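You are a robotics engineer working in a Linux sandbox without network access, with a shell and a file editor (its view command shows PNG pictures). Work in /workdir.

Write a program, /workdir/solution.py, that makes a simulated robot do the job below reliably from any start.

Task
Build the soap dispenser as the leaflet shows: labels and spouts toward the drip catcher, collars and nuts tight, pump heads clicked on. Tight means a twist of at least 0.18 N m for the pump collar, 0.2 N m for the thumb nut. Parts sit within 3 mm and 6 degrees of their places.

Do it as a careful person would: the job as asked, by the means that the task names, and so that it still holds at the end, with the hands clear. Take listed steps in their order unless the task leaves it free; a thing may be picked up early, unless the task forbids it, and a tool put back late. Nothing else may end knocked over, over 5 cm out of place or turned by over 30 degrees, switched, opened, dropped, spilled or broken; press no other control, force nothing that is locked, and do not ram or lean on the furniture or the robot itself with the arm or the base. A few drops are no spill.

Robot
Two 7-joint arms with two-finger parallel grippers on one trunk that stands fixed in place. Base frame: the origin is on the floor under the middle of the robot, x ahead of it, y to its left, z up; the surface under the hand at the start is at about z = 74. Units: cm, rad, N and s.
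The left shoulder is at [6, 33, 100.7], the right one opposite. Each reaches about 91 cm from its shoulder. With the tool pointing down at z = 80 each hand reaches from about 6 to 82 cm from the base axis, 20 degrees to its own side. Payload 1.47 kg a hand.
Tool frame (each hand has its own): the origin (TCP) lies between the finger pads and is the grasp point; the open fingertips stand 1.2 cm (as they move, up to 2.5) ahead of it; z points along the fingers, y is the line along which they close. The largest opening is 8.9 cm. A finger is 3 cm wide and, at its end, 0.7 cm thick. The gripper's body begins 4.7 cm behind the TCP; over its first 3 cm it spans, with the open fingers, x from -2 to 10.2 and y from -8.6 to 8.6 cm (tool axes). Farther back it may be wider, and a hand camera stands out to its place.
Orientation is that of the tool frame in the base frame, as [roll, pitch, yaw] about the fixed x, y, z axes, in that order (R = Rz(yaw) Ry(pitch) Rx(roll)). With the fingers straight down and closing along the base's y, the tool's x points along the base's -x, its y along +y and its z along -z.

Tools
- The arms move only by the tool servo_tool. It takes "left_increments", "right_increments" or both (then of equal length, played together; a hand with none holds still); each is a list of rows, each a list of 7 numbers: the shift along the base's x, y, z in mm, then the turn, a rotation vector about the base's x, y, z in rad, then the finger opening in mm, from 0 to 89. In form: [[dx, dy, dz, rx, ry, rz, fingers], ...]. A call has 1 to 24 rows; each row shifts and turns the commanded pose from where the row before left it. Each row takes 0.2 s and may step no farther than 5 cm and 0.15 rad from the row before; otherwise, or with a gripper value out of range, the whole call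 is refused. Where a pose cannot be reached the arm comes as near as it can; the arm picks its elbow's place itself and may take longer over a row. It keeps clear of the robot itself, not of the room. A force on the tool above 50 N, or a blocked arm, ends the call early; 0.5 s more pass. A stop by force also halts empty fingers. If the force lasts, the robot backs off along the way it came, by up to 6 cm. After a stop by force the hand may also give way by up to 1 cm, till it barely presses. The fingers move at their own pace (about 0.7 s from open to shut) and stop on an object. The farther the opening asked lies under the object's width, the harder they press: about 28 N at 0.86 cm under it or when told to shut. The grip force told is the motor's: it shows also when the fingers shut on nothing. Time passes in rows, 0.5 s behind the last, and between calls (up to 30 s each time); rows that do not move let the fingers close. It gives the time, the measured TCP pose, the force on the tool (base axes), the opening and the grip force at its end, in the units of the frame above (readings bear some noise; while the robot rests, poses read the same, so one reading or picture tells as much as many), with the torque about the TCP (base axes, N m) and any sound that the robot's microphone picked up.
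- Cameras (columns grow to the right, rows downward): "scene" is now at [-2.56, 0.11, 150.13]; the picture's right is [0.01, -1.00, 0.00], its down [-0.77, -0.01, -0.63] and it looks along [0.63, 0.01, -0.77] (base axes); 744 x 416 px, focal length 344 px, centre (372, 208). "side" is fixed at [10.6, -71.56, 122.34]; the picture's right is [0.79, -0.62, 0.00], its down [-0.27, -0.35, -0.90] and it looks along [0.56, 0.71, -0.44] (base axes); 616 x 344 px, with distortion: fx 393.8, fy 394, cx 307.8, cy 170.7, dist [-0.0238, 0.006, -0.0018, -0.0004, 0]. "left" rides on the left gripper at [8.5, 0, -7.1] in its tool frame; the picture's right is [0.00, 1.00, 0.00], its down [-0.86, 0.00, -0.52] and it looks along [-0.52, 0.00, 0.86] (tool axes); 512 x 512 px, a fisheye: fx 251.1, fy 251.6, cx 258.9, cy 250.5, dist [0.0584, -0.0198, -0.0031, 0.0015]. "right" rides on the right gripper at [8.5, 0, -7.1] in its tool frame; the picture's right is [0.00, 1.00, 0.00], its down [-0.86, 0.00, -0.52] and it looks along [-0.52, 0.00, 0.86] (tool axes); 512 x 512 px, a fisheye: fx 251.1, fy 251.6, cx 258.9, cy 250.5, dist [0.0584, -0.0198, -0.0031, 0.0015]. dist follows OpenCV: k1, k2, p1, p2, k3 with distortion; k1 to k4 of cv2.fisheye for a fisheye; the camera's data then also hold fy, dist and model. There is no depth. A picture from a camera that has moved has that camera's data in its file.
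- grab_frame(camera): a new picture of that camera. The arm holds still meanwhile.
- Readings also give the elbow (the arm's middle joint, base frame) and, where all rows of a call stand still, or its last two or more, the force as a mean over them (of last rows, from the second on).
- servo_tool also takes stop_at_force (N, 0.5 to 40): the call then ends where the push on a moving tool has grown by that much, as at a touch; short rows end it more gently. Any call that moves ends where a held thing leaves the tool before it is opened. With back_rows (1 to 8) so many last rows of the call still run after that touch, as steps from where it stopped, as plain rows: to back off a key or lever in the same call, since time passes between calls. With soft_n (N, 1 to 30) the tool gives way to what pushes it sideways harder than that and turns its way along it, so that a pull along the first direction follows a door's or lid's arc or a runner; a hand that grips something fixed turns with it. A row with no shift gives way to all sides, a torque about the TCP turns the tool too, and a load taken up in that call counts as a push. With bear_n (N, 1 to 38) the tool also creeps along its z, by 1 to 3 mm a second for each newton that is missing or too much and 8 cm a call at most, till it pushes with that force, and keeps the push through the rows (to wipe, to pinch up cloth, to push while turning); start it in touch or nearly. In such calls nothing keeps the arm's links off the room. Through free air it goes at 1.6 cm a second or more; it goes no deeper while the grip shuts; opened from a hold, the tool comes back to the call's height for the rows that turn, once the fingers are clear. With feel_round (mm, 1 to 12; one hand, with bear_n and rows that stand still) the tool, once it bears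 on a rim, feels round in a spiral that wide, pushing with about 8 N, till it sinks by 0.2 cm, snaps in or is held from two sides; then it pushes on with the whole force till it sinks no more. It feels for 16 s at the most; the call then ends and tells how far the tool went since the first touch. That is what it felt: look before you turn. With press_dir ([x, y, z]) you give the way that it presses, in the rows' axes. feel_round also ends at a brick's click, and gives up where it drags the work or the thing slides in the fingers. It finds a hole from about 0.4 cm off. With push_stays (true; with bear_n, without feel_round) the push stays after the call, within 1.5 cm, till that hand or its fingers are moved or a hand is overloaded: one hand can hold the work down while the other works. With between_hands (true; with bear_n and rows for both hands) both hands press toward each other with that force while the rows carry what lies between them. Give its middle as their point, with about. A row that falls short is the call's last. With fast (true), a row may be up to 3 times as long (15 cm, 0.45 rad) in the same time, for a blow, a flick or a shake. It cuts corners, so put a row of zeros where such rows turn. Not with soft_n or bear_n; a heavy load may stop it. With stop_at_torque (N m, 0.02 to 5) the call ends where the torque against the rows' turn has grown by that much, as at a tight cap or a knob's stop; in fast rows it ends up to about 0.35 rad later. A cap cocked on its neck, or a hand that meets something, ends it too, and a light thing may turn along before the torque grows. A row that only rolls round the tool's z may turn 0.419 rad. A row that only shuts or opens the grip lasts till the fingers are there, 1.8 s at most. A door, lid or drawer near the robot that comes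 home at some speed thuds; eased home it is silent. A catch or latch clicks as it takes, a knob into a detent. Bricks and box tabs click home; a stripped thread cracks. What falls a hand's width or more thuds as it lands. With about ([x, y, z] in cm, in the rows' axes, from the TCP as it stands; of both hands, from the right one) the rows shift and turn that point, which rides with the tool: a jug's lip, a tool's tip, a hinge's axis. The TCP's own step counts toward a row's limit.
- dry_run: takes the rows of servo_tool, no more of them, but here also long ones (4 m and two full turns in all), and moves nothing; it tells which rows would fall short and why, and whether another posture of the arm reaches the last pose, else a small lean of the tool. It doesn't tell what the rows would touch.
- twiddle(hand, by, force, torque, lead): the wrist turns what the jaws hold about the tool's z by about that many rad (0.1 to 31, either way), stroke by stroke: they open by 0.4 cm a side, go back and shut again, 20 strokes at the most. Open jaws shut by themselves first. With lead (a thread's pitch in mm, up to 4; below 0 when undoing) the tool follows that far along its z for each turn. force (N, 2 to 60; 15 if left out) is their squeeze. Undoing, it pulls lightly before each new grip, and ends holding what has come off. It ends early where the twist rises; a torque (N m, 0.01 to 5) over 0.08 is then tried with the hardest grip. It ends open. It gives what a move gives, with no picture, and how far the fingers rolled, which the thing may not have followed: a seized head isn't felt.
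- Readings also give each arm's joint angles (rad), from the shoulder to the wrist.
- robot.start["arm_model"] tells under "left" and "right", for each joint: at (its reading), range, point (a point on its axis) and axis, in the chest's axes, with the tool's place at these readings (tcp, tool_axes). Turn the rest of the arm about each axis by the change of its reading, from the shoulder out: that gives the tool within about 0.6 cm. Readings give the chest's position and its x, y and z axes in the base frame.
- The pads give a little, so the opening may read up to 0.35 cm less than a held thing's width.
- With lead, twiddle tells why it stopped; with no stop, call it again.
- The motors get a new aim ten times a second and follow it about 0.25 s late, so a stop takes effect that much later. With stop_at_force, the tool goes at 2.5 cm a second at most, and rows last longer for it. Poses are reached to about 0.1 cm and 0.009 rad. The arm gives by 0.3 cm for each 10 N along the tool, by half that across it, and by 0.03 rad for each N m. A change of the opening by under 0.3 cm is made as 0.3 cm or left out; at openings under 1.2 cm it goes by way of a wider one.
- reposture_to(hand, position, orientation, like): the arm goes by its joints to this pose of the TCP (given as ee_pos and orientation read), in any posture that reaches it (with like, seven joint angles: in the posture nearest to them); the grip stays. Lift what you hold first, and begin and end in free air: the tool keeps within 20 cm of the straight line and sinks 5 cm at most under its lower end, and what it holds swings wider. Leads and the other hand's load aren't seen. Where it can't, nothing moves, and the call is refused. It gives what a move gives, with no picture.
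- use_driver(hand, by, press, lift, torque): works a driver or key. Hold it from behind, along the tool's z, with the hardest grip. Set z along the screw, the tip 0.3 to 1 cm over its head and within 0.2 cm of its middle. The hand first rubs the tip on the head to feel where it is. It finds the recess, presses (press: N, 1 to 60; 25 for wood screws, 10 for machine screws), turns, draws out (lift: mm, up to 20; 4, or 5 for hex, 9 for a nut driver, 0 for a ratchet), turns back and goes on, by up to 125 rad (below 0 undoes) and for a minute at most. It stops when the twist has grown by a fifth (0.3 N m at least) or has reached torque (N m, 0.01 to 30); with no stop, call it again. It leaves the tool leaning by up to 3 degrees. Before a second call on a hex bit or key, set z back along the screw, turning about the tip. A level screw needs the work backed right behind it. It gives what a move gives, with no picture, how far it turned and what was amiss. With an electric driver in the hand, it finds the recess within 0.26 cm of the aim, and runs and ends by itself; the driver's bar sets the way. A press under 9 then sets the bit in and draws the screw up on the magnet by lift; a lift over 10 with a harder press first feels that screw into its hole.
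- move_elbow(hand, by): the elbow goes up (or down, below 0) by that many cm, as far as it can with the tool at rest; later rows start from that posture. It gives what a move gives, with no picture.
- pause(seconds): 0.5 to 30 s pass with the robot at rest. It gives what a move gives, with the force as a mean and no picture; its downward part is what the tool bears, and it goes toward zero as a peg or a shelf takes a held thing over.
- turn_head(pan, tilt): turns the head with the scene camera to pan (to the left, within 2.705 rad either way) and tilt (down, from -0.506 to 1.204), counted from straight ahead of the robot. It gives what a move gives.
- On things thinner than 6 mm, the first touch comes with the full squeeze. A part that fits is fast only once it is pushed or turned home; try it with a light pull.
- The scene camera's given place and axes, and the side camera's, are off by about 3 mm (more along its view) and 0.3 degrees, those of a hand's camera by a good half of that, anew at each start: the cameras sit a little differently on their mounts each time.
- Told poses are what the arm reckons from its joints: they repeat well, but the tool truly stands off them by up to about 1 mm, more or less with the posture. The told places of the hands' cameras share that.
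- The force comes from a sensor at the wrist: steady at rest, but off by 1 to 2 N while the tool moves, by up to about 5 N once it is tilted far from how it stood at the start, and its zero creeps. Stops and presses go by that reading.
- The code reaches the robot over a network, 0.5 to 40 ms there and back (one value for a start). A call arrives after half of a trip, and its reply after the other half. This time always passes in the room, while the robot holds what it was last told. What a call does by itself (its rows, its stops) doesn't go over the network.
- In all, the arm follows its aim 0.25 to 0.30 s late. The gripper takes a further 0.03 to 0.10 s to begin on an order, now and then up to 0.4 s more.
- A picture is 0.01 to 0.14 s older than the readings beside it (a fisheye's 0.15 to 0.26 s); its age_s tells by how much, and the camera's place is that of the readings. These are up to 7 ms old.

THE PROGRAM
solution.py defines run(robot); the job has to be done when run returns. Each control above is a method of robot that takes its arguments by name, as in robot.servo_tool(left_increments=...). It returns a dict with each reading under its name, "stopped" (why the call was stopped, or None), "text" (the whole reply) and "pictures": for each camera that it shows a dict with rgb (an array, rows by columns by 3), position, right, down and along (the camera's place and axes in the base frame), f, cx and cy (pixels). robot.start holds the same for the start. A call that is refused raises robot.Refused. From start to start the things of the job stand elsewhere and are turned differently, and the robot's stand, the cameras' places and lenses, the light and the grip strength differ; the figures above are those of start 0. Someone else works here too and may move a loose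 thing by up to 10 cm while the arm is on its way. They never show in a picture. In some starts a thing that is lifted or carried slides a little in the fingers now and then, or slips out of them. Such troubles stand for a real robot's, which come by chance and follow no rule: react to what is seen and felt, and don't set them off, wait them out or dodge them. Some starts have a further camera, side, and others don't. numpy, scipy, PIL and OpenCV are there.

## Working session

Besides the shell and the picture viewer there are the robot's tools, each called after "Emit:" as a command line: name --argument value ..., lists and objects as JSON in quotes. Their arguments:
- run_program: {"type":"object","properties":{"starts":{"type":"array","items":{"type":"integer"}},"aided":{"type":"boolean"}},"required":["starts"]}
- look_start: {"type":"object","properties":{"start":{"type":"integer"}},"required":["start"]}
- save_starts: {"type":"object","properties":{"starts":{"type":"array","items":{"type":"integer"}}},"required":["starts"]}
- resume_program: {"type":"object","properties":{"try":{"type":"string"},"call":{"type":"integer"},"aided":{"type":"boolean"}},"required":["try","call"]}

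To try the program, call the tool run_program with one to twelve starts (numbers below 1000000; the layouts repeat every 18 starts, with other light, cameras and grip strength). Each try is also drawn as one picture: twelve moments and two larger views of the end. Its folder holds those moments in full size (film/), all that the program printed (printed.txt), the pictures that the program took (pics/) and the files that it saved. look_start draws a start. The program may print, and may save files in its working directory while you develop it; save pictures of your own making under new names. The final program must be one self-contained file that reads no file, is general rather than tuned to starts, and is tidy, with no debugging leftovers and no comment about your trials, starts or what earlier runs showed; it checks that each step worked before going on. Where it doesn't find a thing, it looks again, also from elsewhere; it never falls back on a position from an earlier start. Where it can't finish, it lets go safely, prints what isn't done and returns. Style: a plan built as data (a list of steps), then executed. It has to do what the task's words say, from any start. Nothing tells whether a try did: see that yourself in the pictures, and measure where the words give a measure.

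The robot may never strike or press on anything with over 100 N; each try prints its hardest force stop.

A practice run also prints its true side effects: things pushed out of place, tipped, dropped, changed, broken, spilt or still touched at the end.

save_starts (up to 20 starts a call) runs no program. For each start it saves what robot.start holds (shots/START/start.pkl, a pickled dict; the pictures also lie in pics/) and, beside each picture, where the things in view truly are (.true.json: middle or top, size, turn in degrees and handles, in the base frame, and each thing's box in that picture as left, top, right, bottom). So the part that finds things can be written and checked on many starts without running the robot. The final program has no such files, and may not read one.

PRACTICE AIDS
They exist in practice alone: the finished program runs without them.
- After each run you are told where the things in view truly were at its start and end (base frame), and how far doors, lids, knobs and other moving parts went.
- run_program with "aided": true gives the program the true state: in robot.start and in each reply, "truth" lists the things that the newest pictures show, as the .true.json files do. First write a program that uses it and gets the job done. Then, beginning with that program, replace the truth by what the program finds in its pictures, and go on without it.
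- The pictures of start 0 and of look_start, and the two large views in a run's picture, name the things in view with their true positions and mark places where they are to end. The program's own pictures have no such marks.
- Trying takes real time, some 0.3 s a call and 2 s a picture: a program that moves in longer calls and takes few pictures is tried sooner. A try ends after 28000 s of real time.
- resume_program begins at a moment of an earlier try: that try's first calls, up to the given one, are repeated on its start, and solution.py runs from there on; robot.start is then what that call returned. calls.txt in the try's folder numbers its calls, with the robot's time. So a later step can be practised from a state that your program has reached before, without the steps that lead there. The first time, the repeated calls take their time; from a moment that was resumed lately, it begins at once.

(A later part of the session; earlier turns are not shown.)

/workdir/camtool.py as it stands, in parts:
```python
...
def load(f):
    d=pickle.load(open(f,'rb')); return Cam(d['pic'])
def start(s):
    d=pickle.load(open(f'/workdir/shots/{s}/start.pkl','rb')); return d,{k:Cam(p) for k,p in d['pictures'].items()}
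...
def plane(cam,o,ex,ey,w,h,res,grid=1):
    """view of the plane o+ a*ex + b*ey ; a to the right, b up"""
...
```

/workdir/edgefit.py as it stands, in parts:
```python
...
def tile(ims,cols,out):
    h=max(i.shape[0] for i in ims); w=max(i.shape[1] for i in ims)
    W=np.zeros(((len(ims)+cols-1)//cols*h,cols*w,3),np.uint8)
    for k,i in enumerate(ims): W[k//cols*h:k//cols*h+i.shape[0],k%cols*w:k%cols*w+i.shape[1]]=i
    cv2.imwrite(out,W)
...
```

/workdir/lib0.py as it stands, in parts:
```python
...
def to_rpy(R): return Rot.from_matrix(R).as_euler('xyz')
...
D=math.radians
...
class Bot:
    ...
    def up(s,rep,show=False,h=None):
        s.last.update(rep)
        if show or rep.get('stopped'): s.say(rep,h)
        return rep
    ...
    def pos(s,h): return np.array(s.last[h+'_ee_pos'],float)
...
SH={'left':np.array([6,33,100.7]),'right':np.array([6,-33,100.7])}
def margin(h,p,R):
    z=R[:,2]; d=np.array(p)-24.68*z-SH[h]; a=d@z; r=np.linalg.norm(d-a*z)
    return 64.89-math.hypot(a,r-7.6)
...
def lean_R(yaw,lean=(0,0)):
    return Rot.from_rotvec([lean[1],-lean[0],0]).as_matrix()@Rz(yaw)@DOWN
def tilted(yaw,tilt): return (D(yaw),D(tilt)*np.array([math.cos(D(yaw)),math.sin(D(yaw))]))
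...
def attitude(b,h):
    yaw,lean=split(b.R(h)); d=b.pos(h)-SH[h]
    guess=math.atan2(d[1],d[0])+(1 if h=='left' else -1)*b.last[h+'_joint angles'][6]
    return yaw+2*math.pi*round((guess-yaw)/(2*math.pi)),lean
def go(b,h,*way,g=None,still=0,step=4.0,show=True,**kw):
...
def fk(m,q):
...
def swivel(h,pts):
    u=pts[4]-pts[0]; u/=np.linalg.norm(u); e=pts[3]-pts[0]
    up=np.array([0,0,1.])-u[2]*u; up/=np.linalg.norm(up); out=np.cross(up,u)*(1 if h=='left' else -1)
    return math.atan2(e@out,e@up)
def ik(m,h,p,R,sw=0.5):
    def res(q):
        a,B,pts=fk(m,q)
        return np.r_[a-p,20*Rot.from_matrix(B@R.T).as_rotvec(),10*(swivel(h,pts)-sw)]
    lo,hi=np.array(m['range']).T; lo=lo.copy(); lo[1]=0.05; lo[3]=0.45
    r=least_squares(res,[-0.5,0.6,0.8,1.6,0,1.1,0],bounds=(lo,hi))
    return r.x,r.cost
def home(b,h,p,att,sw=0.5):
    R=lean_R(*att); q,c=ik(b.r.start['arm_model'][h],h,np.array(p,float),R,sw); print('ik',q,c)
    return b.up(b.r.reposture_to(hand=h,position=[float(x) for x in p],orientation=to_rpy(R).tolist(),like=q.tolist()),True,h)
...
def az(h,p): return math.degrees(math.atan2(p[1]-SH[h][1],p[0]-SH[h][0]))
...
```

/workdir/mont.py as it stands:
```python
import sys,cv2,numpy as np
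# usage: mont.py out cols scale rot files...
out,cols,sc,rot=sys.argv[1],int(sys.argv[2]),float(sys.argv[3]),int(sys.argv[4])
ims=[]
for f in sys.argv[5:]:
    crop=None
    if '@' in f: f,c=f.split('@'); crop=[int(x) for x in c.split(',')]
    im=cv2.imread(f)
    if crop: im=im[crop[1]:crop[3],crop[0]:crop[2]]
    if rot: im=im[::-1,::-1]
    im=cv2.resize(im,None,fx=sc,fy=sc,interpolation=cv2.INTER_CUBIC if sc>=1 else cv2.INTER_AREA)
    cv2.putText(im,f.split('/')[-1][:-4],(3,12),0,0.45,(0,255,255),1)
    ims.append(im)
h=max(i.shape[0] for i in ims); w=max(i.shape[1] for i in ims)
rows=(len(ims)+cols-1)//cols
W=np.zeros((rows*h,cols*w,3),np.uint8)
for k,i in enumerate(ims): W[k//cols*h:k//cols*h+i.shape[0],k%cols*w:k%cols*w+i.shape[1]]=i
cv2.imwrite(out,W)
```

Emit:
resume_program --try "009_start0" --call 337 --aided true

```text
start 0: the program ran to its end; ended at 1011 s after 40 calls; force stops 0; side effects: none; picture: runs/010_start0/film.png
truly, at the start (base frame, cm): shampoo bottle middle [80.2, 10.4, 79.5], turned 24.0 degrees; pump tube middle [76.1, -29.1, 81.3], turned 56.0 degrees; conditioner bottle middle [71.3, 22.7, 79.5], turned 49.0 degrees; pump tube middle [73.0, -33.7, 81.3], turned 56.0 degrees; body wash bottle middle [47.8, -1.3, 79.5], turned 4.0 degrees; pump tube middle [69.9, -38.2, 81.3], turned 56.0 degrees; lock bar middle [59.1, 32.4, 74.4], turned -90.0 degrees; drip catcher middle [43.5, 22.2, 74.8], turned -63.0 degrees; pump collar middle [58.3, -21.5, 75.2], turned 92.0 degrees; pump head middle [49.3, -21.9, 75.4], turned -88.0 degrees; pump collar middle [58.6, -27.9, 75.2], turned 92.0 degrees; pump head middle [49.6, -28.3, 75.4], turned -88.0 degrees; pump collar middle [58.8, -34.3, 75.2], turned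 92.0 degrees; pump head middle [49.8, -34.7, 75.4], turned -88.0 degrees; thumb nut middle [58.0, -40.0, 75.1], turned 92.0 degrees; thumb nut middle [50.0, -40.4, 75.1], turned 92.0 degrees
truly, at the end (base frame, cm): shampoo bottle middle [70.0, 7.1, 80.7], turned -89.0 degrees; pump tube middle [70.0, 7.0, 83.4], turned 85.0 degrees; conditioner bottle middle [70.1, 0.1, 80.7], turned -90.0 degrees; pump tube middle [70.1, 0.1, 83.4], turned 6.0 degrees; body wash bottle middle [70.0, -6.9, 80.7], turned -90.0 degrees; pump tube middle [70.0, -7.0, 83.4], turned 82.0 degrees; lock bar middle [70.0, -0.1, 85.0], turned -90.0 degrees; drip catcher middle [63.8, -0.1, 76.0], turned -90.0 degrees; pump collar middle [70.0, 7.1, 85.9], turned 106.0 degrees; pump head middle [68.0, 7.0, 90.0], turned -89.0 degrees; pump collar middle [70.1, 0.1, 86.0], turned -151.0 degrees; pump head middle [68.1, 0.1, 90.0], turned -90.0 degrees; pump collar middle [70.0, -6.9, 85.9], turned -76.0 degrees; pump head middle [68.0, -7.0, 90.0], turned -90.0 degrees; thumb nut middle [70.0, -12.5, 86.1], turned 87.0 degrees; thumb nut middle [70.0, 12.5, 86.1], turned 109.0 degrees
93,92.4 yaw 0.2 lean 25.8,0.6 F -1.6,-1.7,15.1 T -0.01,0.15,0 w 2.39 g 27.8 heard: snap
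   TRUE pump head [68.0, 7.0, 90.0] -89.0 1 [88.9, 91.1]
['stopped', 'text', 'clock', 'chest position', 'chest axes', 'head pan, tilt', 'heard', 'truth', 'pictures']
968.6 r p 69.77,6.94,92.11 yaw 0.2 lean 26.7,0.9 F -6.6,-4.9,31.8 T -0.08,0.13,0 w 2.39 g 28.3 
   TRUE pump head [68.1, 7.0, 90.0] -89.0 2 [88.9, 91.2]
['stopped', 'text', 'clock', 'chest position', 'chest axes', 'head pan, tilt', 'truth', 'pictures']
971.2 r p 69.78,6.94,92.11 yaw 0.2 lean 26.3,0.7 F -1.7,-2.5,21.1 T 0,0.06,0.01 w 2.39 g 27.7 
   TRUE pump head [68.1, 7.0, 90.0] -89.0 2 [88.9, 91.2]
976.9 r p 69.82,0.07,92.74 yaw -0.1 lean 13.9,-0.2 F 0.1,-0.4,0.5 T 0.07,0.02,0.01 w 3.97 g 0.2 
978.1 r p 69.82,0.07,92.74 yaw -0.1 lean 13.9,-0.2 F 0.2,-0.3,0.6 T 0.05,0.03,0 w 2.39 g 27.9 
979.8 r p 69.76,0.08,93.37 yaw -0.1 lean 13.9,-0.2 F 0.3,-0.4,0.6 T 0.07,0.06,0.01 w 2.39 g 28.3 
   TRUE pump head [68.0, 0.1, 91.1] -90.0 1 [90.1, 92.2]
981.6 r p 69.83,0.1,92.77 yaw -0.1 lean 14.2,-0.1 F -1.6,-0.9,8.5 T 0.04,0.1,0.01 w 2.39 g 27.6 
   TRUE pump head [68.1, 0.1, 90.5] -90.0 1 [89.4, 91.6]
983.4 r p 69.83,0.07,92.66 yaw -0.1 lean 14.5,0 F -1.5,-1.7,13.2 T 0.04,0.09,0.02 w 2.39 g 28.3 
   TRUE pump head [68.1, 0.1, 90.4] -90.0 1 [89.3, 91.5]
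985.2 r p 69.86,0.11,92.19 yaw -0.1 lean 14.6,0 F -3.3,-2.4,16.9 T 0,0.11,0.01 w 2.39 g 27.7 heard: snap
   TRUE pump head [68.1, 0.2, 89.9] -90.0 1 [88.8, 91.1]
987.0 r p 69.9,0.11,92.18 yaw -0.1 lean 14.9,0.1 F -3.9,-2.7,22.3 T 0.01,0.09,0 w 2.39 g 28.5 
   TRUE pump head [68.2, 0.2, 89.9] -90.0 1 [88.8, 91.1]
988.8 r p 69.97,0.11,92.09 yaw -0.1 lean 15.2,0.2 F -5.1,-3,27.7 T -0.01,0.09,0.01 w 2.39 g 27.7 
   TRUE pump head [68.2, 0.2, 90.0] -90.0 1 [88.9, 91.1]
994.6 r p 69.93,-7.03,92.54 yaw 0.1 lean 5.1,-0.1 F -0.1,-0.5,0.4 T 0.08,-0.02,0 w 3.97 g 0.0 
996.0 r p 69.93,-7.03,92.59 yaw 0.1 lean 5.1,-0.1 F 0,-0.4,0.8 T 0.03,0.01,0 w 2.39 g 28.0 
1000.6 r p 69.98,-7.02,92 yaw 0.1 lean 5.8,-0 F -4.5,-1.7,19.7 T 0.02,0.11,-0.02 w 2.39 g 27.7 heard: snap
   TRUE pump head [68.1, -7.0, 90.0] -90.0 1 [88.9, 91.1]
1002.2 r p 70,-7.03,91.99 yaw 5.6 lean 5.6,0.5 F -4.9,-2.9,19.8 T -0.01,0.05,-0.04 w 2.39 g 27.2 
   TRUE pump head [68.1, -7.1, 90.0] -85.0 1 [88.9, 91.1]
   TRUE pump tube [70.1, -7.0, 83.5] 83.0 0 [76.7, 90.2]
1003.8 r p 70.01,-7.02,91.99 yaw 0.1 lean 5.8,0 F -5.4,-1.8,20.1 T 0,0.09,0.01 w 2.39 g 27.8 
   TRUE pump head [68.1, -7.0, 90.0] -90.0 1 [88.9, 91.1]
```

```bash
cd /workdir; cat runs/010_start0/printed.txt | cut -c1-250
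```

```text
960.2 r p 69.68,6.93,92.86 yaw 0.2 lean 25.1,0.4 F 0.9,-0.3,1.4 T 0.02,0.05,0.01 w 2.39 g 27.9 stopped in row 13 (right hand): force
   TRUE pump head [68.0, 7.0, 90.5] -89.0 1 [89.4, 91.5]
['stopped', 'text', 'clock', 'chest position', 'chest axes', 'head pan, tilt', 'stopped in row 13 (right hand)', 'truth', 'pictures']
964.4 r p 69.66,6.93,92.4 yaw 0.2 lean 25.8,0.6 F -1.6,-1.7,15.1 T -0.01,0.15,0 w 2.39 g 27.8 heard: snap
   TRUE pump head [68.0, 7.0, 90.0] -89.0 1 [88.9, 91.1]
['stopped', 'text', 'clock', 'chest position', 'chest axes', 'head pan, tilt', 'heard', 'truth', 'pictures']
968.6 r p 69.77,6.94,92.11 yaw 0.2 lean 26.7,0.9 F -6.6,-4.9,31.8 T -0.08,0.13,0 w 2.39 g 28.3 
   TRUE pump head [68.1, 7.0, 90.0] -89.0 2 [88.9, 91.2]
['stopped', 'text', 'clock', 'chest position', 'chest axes', 'head pan, tilt', 'truth', 'pictures']
971.2 r p 69.78,6.94,92.11 yaw 0.2 lean 26.3,0.7 F -1.7,-2.5,21.1 T 0,0.06,0.01 w 2.39 g 27.7 
   TRUE pump head [68.1, 7.0, 90.0] -89.0 2 [88.9, 91.2]
976.9 r p 69.82,0.07,92.74 yaw -0.1 lean 13.9,-0.2 F 0.1,-0.4,0.5 T 0.07,0.02,0.01 w 3.97 g 0.2 
978.1 r p 69.82,0.07,92.74 yaw -0.1 lean 13.9,-0.2 F 0.2,-0.3,0.6 T 0.05,0.03,0 w 2.39 g 27.9 
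979.8 r p 69.76,0.08,93.37 yaw -0.1 lean 13.9,-0.2 F 0.3,-0.4,0.6 T 0.07,0.06,0.01 w 2.39 g 28.3 
   TRUE pump head [68.0, 0.1, 91.1] -90.0 1 [90.1, 92.2]
981.6 r p 69.83,0.1,92.77 yaw -0.1 lean 14.2,-0.1 F -1.6,-0.9,8.5 T 0.04,0.1,0.01 w 2.39 g 27.6 
   TRUE pump head [68.1, 0.1, 90.5] -90.0 1 [89.4, 91.6]
983.4 r p 69.83,0.07,92.66 yaw -0.1 lean 14.5,0 F -1.5,-1.7,13.2 T 0.04,0.09,0.02 w 2.39 g 28.3 
   TRUE pump head [68.1, 0.1, 90.4] -90.0 1 [89.3, 91.5]
985.2 r p 69.86,0.11,92.19 yaw -0.1 lean 14.6,0 F -3.3,-2.4,16.9 T 0,0.11,0.01 w 2.39 g 27.7 heard: snap
   TRUE pump head [68.1, 0.2, 89.9] -90.0 1 [88.8, 91.1]
987.0 r p 69.9,0.11,92.18 yaw -0.1 lean 14.9,0.1 F -3.9,-2.7,22.3 T 0.01,0.09,0 w 2.39 g 28.5 
   TRUE pump head [68.2, 0.2, 89.9] -90.0 1 [88.8, 91.1]
988.8 r p 69.97,0.11,92.09 yaw -0.1 lean 15.2,0.2 F -5.1,-3,27.7 T -0.01,0.09,0.01 w 2.39 g 27.7 
   TRUE pump head [68.2, 0.2, 90.0] -90.0 1 [88.9, 91.1]
994.6 r p 69.93,-7.03,92.54 yaw 0.1 lean 5.1,-0.1 F -0.1,-0.5,0.4 T 0.08,-0.02,0 w 3.97 g 0.0 
996.0 r p 69.93,-7.03,92.59 yaw 0.1 lean 5.1,-0.1 F 0,-0.4,0.8 T 0.03,0.01,0 w 2.39 g 28.0 
1000.6 r p 69.98,-7.02,92 yaw 0.1 lean 5.8,-0 F -4.5,-1.7,19.7 T 0.02,0.11,-0.02 w 2.39 g 27.7 heard: snap
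   TRUE pump head [68.1, -7.0, 90.0] -90.0 1 [88.9, 91.1]
1002.2 r p 70,-7.03,91.99 yaw 5.6 lean 5.6,0.5 F -4.9,-2.9,19.8 T -0.01,0.05,-0.04 w 2.39 g 27.2 
   TRUE pump head [68.1, -7.1, 90.0] -85.0 1 [88.9, 91.1]
   TRUE pump tube [70.1, -7.0, 83.5] 83.0 0 [76.7, 90.2]
1003.8 r p 70.01,-7.02,91.99 yaw 0.1 lean 5.8,0 F -5.4,-1.8,20.1 T 0,0.09,0.01 w 2.39 g 27.8 
   TRUE pump head [68.1, -7.0, 90.0] -90.0 1 [88.9, 91.1]
```

```bash
cd /workdir; ls shots/1/pics; python3 - <<'EOF'
from camtool import *
from edgefit import tile
ims=[]
for s in range(18):
    d,c=start(s)
    im=plane(c['scene'],[68,0,74],[0,-1,0],[1,0,0],150,100,0.3,0)
    cv2.putText(im,str(s),(3,14),0,0.6,(0,255,255),2)
    ims.append(im)
tile(ims[:9],3,'v/a.png'); tile(ims[9:],3,'v/b.png')
EOF
```

```text
000_left.json
000_left.png
000_left.true.json
000_right.json
000_right.png
000_right.true.json
000_scene.json
000_scene.png
000_scene.true.json
000_side.json
000_side.png
000_side.true.json
```

View /workdir/v/a.png

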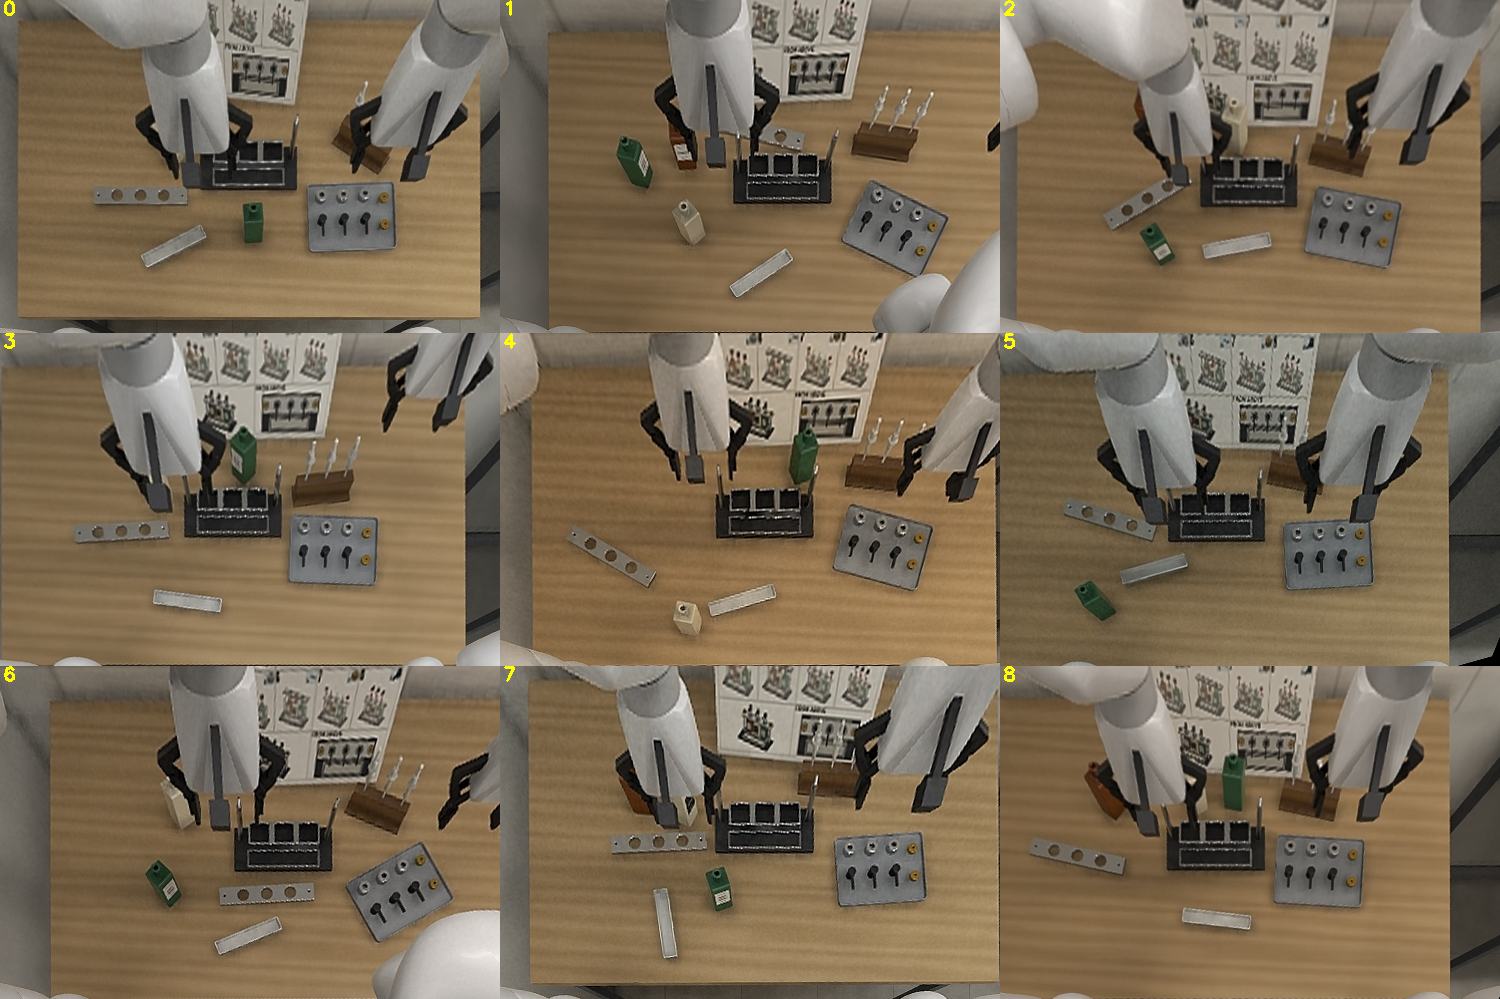

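```bash
cd /workdir; cat > exp.py <<'EOF'
def run(robot):
    b=Bot(robot); L,R='left','right'; q=dict(show=False); T={}
    PARK={L:[38,48,106],R:[38,-48,106]}
    def snap(c,n):
        b.snap(c,n)
        for t in b.truth: T[(t['name'],tuple(t['centre']))]=t
    def fix(h,p,att):
        p=np.array(p,float); u=p-SH[h]; u[2]=0; u/=np.linalg.norm(u)
        while margin(h,p,lean_R(*att))<1.2: p-=0.3*u
        return p
    def over(h,xy,z,yaw,tilt,name,back=0,direct=False):
        att=tilted(yaw,tilt); p=np.array([*xy,0])-lean_R(*att)@[8.5,0,-7.1]-back*np.array([math.cos(D(yaw)),math.sin(D(yaw)),0]); p[2]=z
        p=fix(h,p,att); p0=b.pos(h); way=[]
        if p0[2]<94: way.append((fix(h,[*p0[:2],94],attitude(b,h)),))
        if z<94: way.append((fix(h,[*p[:2],94],att),att))
        go(b,h,*way,(p,att),still=3,**q); snap(h,name)
        j=b.last[h+'_joint angles']; sw=swivel(h,fk(b.r.start['arm_model'][h],j)[2])
        if j[1]<0.1 or not -0.2<sw<1.2: print(name,'posture',j,round(sw,2))
    def park(h):
        p0=b.pos(h); go(b,h,(fix(h,[*p0[:2],max(p0[2],98)],attitude(b,h)),),(PARK[h],tilted(az(h,PARK[h]),31)),still=3,**q)
    for h in (R,L):
        Rm=lean_R(*tilted(az(h,PARK[h]),31)); j,c=ik(robot.start['arm_model'][h],h,np.array(PARK[h],float),Rm,0.5)
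        b.up(robot.reposture_to(hand=h,position=PARK[h],orientation=to_rpy(Rm).tolist(),like=j.tolist()),False,h)
    robot.turn_head(pan=0.05,tilt=0.88); park(L); snap('scene','s_scene'); snap(L,'s_l0'); snap(R,'s_r0')
    over(L,(66,36),104,0,31,'s_l1'); over(L,(50,12),104,-20,31,'s_l2'); park(L)
    over(R,(62,-30),104,0,31,'s_r1'); over(R,(70,-2),104,20,31,'s_r2')
    import cv2
    d=robot.start['pictures']
    x0=[65,70]; 
    # base from the dark plate
    p=b.snap('scene','s_scene2'); 
    BASE=None
    p=pickle.load(open('s_scene.pkl','rb'))['pic']; M=np.array([p['right'],p['down'],p['along']])
    X,Y=np.meshgrid(np.arange(45,85,.25),np.arange(-35,35,.25),indexing='ij'); Q=(np.dstack([X,Y,X*0+75.2])-p['position'])@M.T
    im=cv2.remap(p['rgb'].mean(2).astype(np.float32),(Q[...,0]/Q[...,2]*p['f']+p['cx']).astype(np.float32),(Q[...,1]/Q[...,2]*p['f']+p['cy']).astype(np.float32),1)
    s=cv2.blur(im,(116,60)); i=np.unravel_index(s[30:-30,58:-58].argmin(),s[30:-30,58:-58].shape); base=np.array([X[i[0]+30,0]+3,Y[0,i[1]+58]]); print('base',base)
    def things(n): return sorted([t for t in T.values() if n in t['name']],key=lambda t:t['centre'][1])
    for h in (R,L):
        a=az(h,base)
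        over(h,base+[-3,0],94,a,31,f'c_{h[0]}0')
        for k,da in enumerate((-75,75)):
            u=np.array([math.cos(D(a+da)),math.sin(D(a+da))])
            over(h,base+[-4,0]+9*u,93,a+da,0,f'c_{h[0]}{k+1}')
        if h==R:
            c=np.mean([t['centre'][:2] for t in things('collar')+things('head')+things('nut')],0)
            over(h,c+[3,0],94,az(h,c),25,'tray')
            for n,k,z in (('collar',1,82),('nut',0,82),('head',2,82)):
                c=np.array(things(n)[k]['centre'][:2]); over(h,c+[4,0],z,0,20,n)
            c=np.array(things('tube')[1]['centre'][:2]); over(h,c,100,az(h,c),31,'rack',back=-5); over(h,c,92,az(h,c),28,'tube',back=-4)
        for n in ('shampoo','conditioner','body','catcher','bar'):
            for t in things(n):
                c=np.array(t['centre'][:2])
                if (c[1]>0)==(h==L):
                    over(h,c,96,az(h,c),31,n+'0',back=-3)
                    if n in ('catcher','bar'):
                        y=(t['yaw']-az(h,c)+90)%180-90+az(h,c); over(h,c,90,y,10,n+'1',back=-7)
                    else: over(h,c,90,az(h,c),15 if np.linalg.norm(c-SH[h][:2])<74 else 40,n+'1',back=-5 if np.linalg.norm(c-SH[h][:2])<74 else -2)
        park(h)
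    pickle.dump(list(T.values()),open('all_truth.pkl','wb'))
EOF
cat lib0.py exp.py > solution.py
```

```text
(no output)
```

Emit:
run_program --starts '[1,4,6]' --aided true

```text
start 1: the program ran to its end; ended at 106 s after 63 calls; force stops 0; side effects: none; picture: runs/011_start1/film.png
truly, at the start (base frame, cm): shampoo bottle middle [68.9, 18.2, 79.5], turned -87.0 degrees; pump tube middle [73.4, -34.0, 81.3], turned 82.0 degrees; conditioner bottle middle [47.1, 16.5, 79.5], turned 42.0 degrees; pump tube middle [72.6, -39.5, 81.3], turned 82.0 degrees; body wash bottle middle [63.9, 31.6, 79.5], turned -16.0 degrees; pump tube middle [71.9, -44.9, 81.3], turned 82.0 degrees; lock bar middle [77.2, -2.7, 74.4], turned -104.0 degrees; drip catcher middle [34.8, -3.7, 74.8], turned 124.0 degrees; pump collar middle [57.4, -37.8, 75.2], turned 64.0 degrees; pump head middle [49.3, -33.9, 75.4], turned -116.0 degrees; pump collar middle [54.6, -43.5, 75.2], turned 64.0 degrees; pump head middle [46.5, -39.6, 75.4], turned -116.0 degrees; pump collar middle [51.9, -49.3, 75.2], turned 64.0 degrees; pump head middle [43.7, -45.4, 75.4], turned -116.0 degrees; thumb nut middle [48.5, -54.0, 75.1], turned 64.0 degrees; thumb nut middle [41.3, -50.5, 75.1], turned 64.0 degrees
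truly, at the end (base frame, cm): shampoo bottle middle [68.9, 18.2, 79.5], turned -87.0 degrees; pump tube middle [73.4, -34.0, 81.3], turned 82.0 degrees; conditioner bottle middle [47.1, 16.5, 79.5], turned 42.0 degrees; pump tube middle [72.6, -39.5, 81.3], turned 82.0 degrees; body wash bottle middle [63.9, 31.6, 79.5], turned -16.0 degrees; pump tube middle [71.9, -44.9, 81.3], turned 82.0 degrees; lock bar middle [77.2, -2.7, 74.4], turned -104.0 degrees; drip catcher middle [34.8, -3.7, 74.8], turned 124.0 degrees; pump collar middle [57.4, -37.8, 75.2], turned 64.0 degrees; pump head middle [49.3, -33.9, 75.4], turned -116.0 degrees; pump collar middle [54.6, -43.5, 75.2], turned 64.0 degrees; pump head middle [46.5, -39.6, 75.4], turned -116.0 degrees; pump collar middle [51.9, -49.3, 75.2], turned 64.0 degrees; pump head middle [43.7, -45.4, 75.4], turned -116.0 degrees; thumb nut middle [48.5, -54.0, 75.1], turned 64.0 degrees; thumb nut middle [41.3, -50.5, 75.1], turned 64.0 degrees
s_r2 posture [-1.953, -0.426, 2.285, 1.642, 0.41, 0.693, -0.131] -0.35
base [65.75 -9.5 ]
c_r0 posture [-1.833, -0.183, 2.234, 2.208, 0.361, 0.297, -0.241] -0.15
c_r1 posture [-2.065, -0.709, 2.168, 1.459, 0.592, 1.283, 0.981] -0.6
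c_r2 posture [-2.318, -0.553, 2.59, 1.475, 0.298, 1.196, -1.452] -0.29
head posture [-2.251, 0.052, 2.185, 2.723, -0.206, 0.099, 0.127] 0.04
rack posture [-2.581, -0.478, 2.361, 1.667, 0.553, 0.628, -0.34] -0.35
tube posture [-2.637, -0.524, 2.466, 1.787, 0.63, 0.499, -0.415] -0.32
bar0 posture [-2.157, -0.977, 2.11, 1.189, 1.045, 0.894, -0.468] -0.82
bar1 posture [-2.464, -1.091, 2.29, 0.791, 0.909, 1.419, -1.236] -0.75
c_l0 posture [-1.902, -0.483, 2.487, 1.805, 0.555, 0.447, -0.335] -0.29
c_l1 posture [-2.274, -0.939, 2.653, 0.806, 0.387, 1.463, -1.408] -0.4
c_l2 posture [-2.145, -1.051, 2.206, 0.784, 0.773, 1.559, 1.075] -0.81
shampoo0 posture [-2.051, -0.433, 2.206, 1.908, 0.686, 0.497, -0.466] -0.36
shampoo1 posture [-2.166, -0.627, 2.238, 1.719, 0.668, 0.824, -0.405] -0.49

start 4: the program ran to its end; ended at 107 s after 63 calls; force stops 0; side effects: none; picture: runs/011_start4/film.png
truly, at the start (base frame, cm): shampoo bottle middle [89.5, 16.1, 79.5], turned 51.0 degrees; pump tube middle [74.4, -32.5, 81.3], turned 84.0 degrees; conditioner bottle middle [29.8, 17.1, 79.5], turned 78.0 degrees; pump tube middle [73.8, -37.9, 81.3], turned 84.0 degrees; body wash bottle middle [75.1, -15.7, 79.5], turned 21.0 degrees; pump tube middle [73.2, -43.4, 81.3], turned 84.0 degrees; lock bar middle [50.5, 40.8, 74.4], turned 59.0 degrees; drip catcher middle [36.9, 1.9, 74.8], turned 107.0 degrees; pump collar middle [61.0, -33.1, 75.2], turned 74.0 degrees; pump head middle [52.3, -30.7, 75.4], turned -106.0 degrees; pump collar middle [59.3, -39.3, 75.2], turned 74.0 degrees; pump head middle [50.6, -36.9, 75.4], turned -106.0 degrees; pump collar middle [57.5, -45.5, 75.2], turned 74.0 degrees; pump head middle [48.9, -43.1, 75.4],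 turned -106.0 degrees; thumb nut middle [55.1, -50.7, 75.1], turned 74.0 degrees; thumb nut middle [47.4, -48.5, 75.1], turned 74.0 degrees
truly, at the end (base frame, cm): shampoo bottle middle [89.5, 16.1, 79.5], turned 51.0 degrees; pump tube middle [74.4, -32.5, 81.3], turned 84.0 degrees; conditioner bottle middle [29.8, 17.1, 79.5], turned 78.0 degrees; pump tube middle [73.8, -37.9, 81.3], turned 84.0 degrees; body wash bottle middle [75.1, -15.7, 79.5], turned 21.0 degrees; pump tube middle [73.2, -43.4, 81.3], turned 84.0 degrees; lock bar middle [50.5, 40.8, 74.4], turned 59.0 degrees; drip catcher middle [36.9, 1.9, 74.8], turned 107.0 degrees; pump collar middle [61.0, -33.1, 75.2], turned 74.0 degrees; pump head middle [52.3, -30.7, 75.4], turned -106.0 degrees; pump collar middle [59.3, -39.3, 75.2], turned 74.0 degrees; pump head middle [50.6, -36.9, 75.4], turned -106.0 degrees; pump collar middle [57.5, -45.5, 75.2], turned 74.0 degrees; pump head middle [48.9, -43.1, 75.4], turned -106.0 degrees; thumb nut middle [55.1, -50.7, 75.1], turned 74.0 degrees; thumb nut middle [47.4, -48.5, 75.1], turned 74.0 degrees
s_r2 posture [-1.957, -0.426, 2.29, 1.644, 0.41, 0.684, -0.133] -0.34
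base [65.5  -4.25]
c_r0 posture [-1.857, -0.248, 2.328, 2.131, 0.436, 0.321, -0.293] -0.19
c_r1 posture [-2.07, -0.761, 2.222, 1.34, 0.602, 1.321, 1.005] -0.61
c_r2 posture [-2.293, -0.628, 2.623, 1.354, 0.311, 1.239, -1.445] -0.31
collar posture [-2.381, -0.391, 2.302, 2.281, 0.913, 0.361, -0.82] -0.29
head posture [-2.203, -0.087, 2.3, 2.609, 0.229, 0.134, -0.112] -0.06
rack posture [-2.546, -0.536, 2.32, 1.609, 0.616, 0.663, -0.37] -0.4
tube posture [-2.553, -0.595, 2.375, 1.733, 0.733, 0.545, -0.466] -0.41
body0 posture [-2.328, -0.588, 2.445, 1.606, 0.642, 0.585, -0.393] -0.38
body1 posture [-2.435, -0.768, 2.477, 1.368, 0.565, 0.913, -0.305] -0.45
c_l0 posture [-1.838, -0.405, 2.386, 1.939, 0.579, 0.407, -0.37] -0.28
c_l1 posture [-2.279, -0.834, 2.642, 1.002, 0.368, 1.389, -1.424] -0.38
c_l2 posture [-2.108, -0.948, 2.22, 1.005, 0.705, 1.466, 1.038] -0.74
shampoo0 posture [-2.646, -1.091, 2.368, 0.763, 0.799, 0.935, -0.257] -0.69
shampoo1 posture [-2.674, -1.244, 2.421, 0.723, 0.908, 0.661, -0.319] -0.68
bar1 posture [-2.278, 0.075, 2.164, 2.323, -0.288, 0.771, 1.115] 0.07

start 6: the program ran to its end; ended at 108 s after 63 calls; force stops 0; side effects: none; picture: runs/011_start6/film.png
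truly, at the start (base frame, cm): shampoo bottle middle [90.5, 11.3, 79.5], turned 34.0 degrees; pump tube middle [75.2, -32.3, 81.3], turned 67.0 degrees; conditioner bottle middle [72.2, 19.8, 79.5], turned 126.0 degrees; pump tube middle [73.1, -37.3, 81.3], turned 67.0 degrees; body wash bottle middle [49.0, 23.9, 79.5], turned -44.0 degrees; pump tube middle [71.0, -42.4, 81.3], turned 67.0 degrees; lock bar middle [49.1, -5.1, 74.4], turned -87.0 degrees; drip catcher middle [36.4, 0.4, 74.8], turned -68.0 degrees; pump collar middle [50.3, -33.6, 75.2], turned 119.0 degrees; pump head middle [42.4, -38.0, 75.4], turned -61.0 degrees; pump collar middle [53.4, -39.2, 75.2], turned 119.0 degrees; pump head middle [45.6, -43.6, 75.4], turned -61.0 degrees; pump collar middle [56.5, -44.8, 75.2], turned 119.0 degrees; pump head middle [48.7, -49.2, 75.4], turned -61.0 degrees; thumb nut middle [58.4, -50.3, 75.1], turned 119.0 degrees; thumb nut middle [51.5, -54.2, 75.1], turned 119.0 degrees
truly, at the end (base frame, cm): shampoo bottle middle [90.5, 11.3, 79.5], turned 34.0 degrees; pump tube middle [75.2, -32.3, 81.3], turned 67.0 degrees; conditioner bottle middle [72.2, 19.8, 79.5], turned 126.0 degrees; pump tube middle [73.1, -37.3, 81.3], turned 67.0 degrees; body wash bottle middle [49.0, 23.9, 79.5], turned -44.0 degrees; pump tube middle [71.0, -42.4, 81.3], turned 67.0 degrees; lock bar middle [49.1, -5.1, 74.4], turned -87.0 degrees; drip catcher middle [36.4, 0.4, 74.8], turned -68.0 degrees; pump collar middle [50.3, -33.6, 75.2], turned 119.0 degrees; pump head middle [42.4, -38.0, 75.4], turned -61.0 degrees; pump collar middle [53.4, -39.2, 75.2], turned 119.0 degrees; pump head middle [45.6, -43.6, 75.4], turned -61.0 degrees; pump collar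 middle [56.5, -44.8, 75.2], turned 119.0 degrees; pump head middle [48.7, -49.2, 75.4], turned -61.0 degrees; thumb nut middle [58.4, -50.3, 75.1], turned 119.0 degrees; thumb nut middle [51.5, -54.2, 75.1], turned 119.0 degrees
s_r2 posture [-1.967, -0.422, 2.3, 1.642, 0.407, 0.691, -0.138] -0.34
base [65.5  -9.75]
c_r0 posture [-1.796, -0.176, 2.199, 2.224, 0.368, 0.284, -0.248] -0.15
c_r1 posture [-2.049, -0.707, 2.147, 1.475, 0.602, 1.285, 0.977] -0.61
c_r2 posture [-2.332, -0.531, 2.616, 1.501, 0.276, 1.182, -1.442] -0.27
collar posture [-2.234, -0.195, 2.182, 2.508, 0.777, 0.232, -0.75] -0.16
rack posture [-2.492, -0.518, 2.281, 1.655, 0.646, 0.646, -0.398] -0.41
tube posture [-2.531, -0.578, 2.365, 1.758, 0.721, 0.545, -0.466] -0.4
bar1 posture [-1.749, -0.267, 2.211, 2.054, 0.487, 0.904, -1.433] -0.22
c_l0 posture [-1.913, -0.48, 2.506, 1.806, 0.538, 0.433, -0.33] -0.28
c_l1 posture [-2.246, -0.941, 2.597, 0.822, 0.435, 1.464, -1.426] -0.45
c_l2 posture [-2.173, -1.059, 2.248, 0.742, 0.747, 1.56, 1.098] -0.78
shampoo0 posture [-2.595, -1.091, 2.361, 0.763, 0.819, 0.948, -0.265] -0.69
shampoo1 posture [-2.611, -1.243, 2.403, 0.738, 0.922, 0.66, -0.326] -0.69
conditioner0 posture [-2.161, -0.534, 2.239, 1.773, 0.745, 0.562, -0.475] -0.43
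conditioner1 posture [-2.276, -0.721, 2.264, 1.571, 0.703, 0.887, -0.4] -0.55
body0 posture [-0.546, -0.553, 0.791, 2.634, 0.833, 0.483, -0.604] -0.43
body1 posture [-0.789, -0.372, 1.007, 2.532, 0.56, 0.614, -0.412] -0.34
catcher0 posture [-0.129, -0.642, 0.955, 2.594, 1.002, 0.585, -0.714] -0.58
catcher1 posture [-0.468, -0.281, 1.237, 2.377, 0.501, 0.757, -0.768] -0.28
```

```bash
cd /workdir; ls runs
```

```text
002_start0
003_start0
004_start0
005_start0
006_start0
007_start0
008_start0
009_start0
010_start0
011_start1
011_start4
011_start6
```

```bash
cd /workdir; python3 - <<'EOF'
from camtool import *
np.set_printoptions(precision=2,suppress=True,linewidth=200)
d,c=start(1)
for h in ('left','right'):
    m=d['arm_model'][h]
    for k in m: print(h,k,np.array(m[k]).round(2).tolist())
import glob,os
for f in sorted(glob.glob('runs/011_start4/*.pkl'),key=os.path.getmtime):
    if 'truth' in f: continue
    D=pickle.load(open(f,'rb')); s=D['state']
    h='left' if abs(D['pic']['position'][1]-s['left_ee_pos'][1])<12 else 'right'
    print(f[16:],h,s[h+'_ee_pos'],s[h+'_elbow'],s[h+'_joint angles'],s['stopped'],[k for k in s if 'reach' in k])
EOF
python3 mont.py v/a.png 3 1 0 runs/011_start4/s_{l0,l1,l2,r0,r1,r2}.png
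```

```text
left at [0.57, -0.13, 0.14, 1.86, 0.02, 1.41, -2.43]
left range [[-3.05, 3.05], [-2.02, 2.06], [-3.05, 3.05], [-0.05, 3.16], [-3.05, 3.05], [-1.66, 3.11], [-3.05, 3.05]]
left point [[6.0, 33.0, 0.0], [6.0, 33.0, 0.0], [2.9, 34.99, 29.07], [6.83, 31.57, 29.72], [33.3, 8.6, 31.85], [33.3, 8.6, 31.85], [39.05, 3.6, 22.16]]
left axis [[0.0, 0.0, -1.0], [0.54, 0.84, 0.0], [0.11, -0.07, -0.99], [0.65, 0.76, 0.02], [-0.75, 0.64, 0.16], [0.65, 0.76, -0.0], [0.0, 0.0, 1.0]]Traceback (most recent call last):
  File "<stdin>", line 6, in <module>
numpy._core._exceptions._UFuncOutputCastingError: Cannot cast ufunc 'multiply' output from dtype('float64') to dtype('bool') with casting rule 'same_kind'
```

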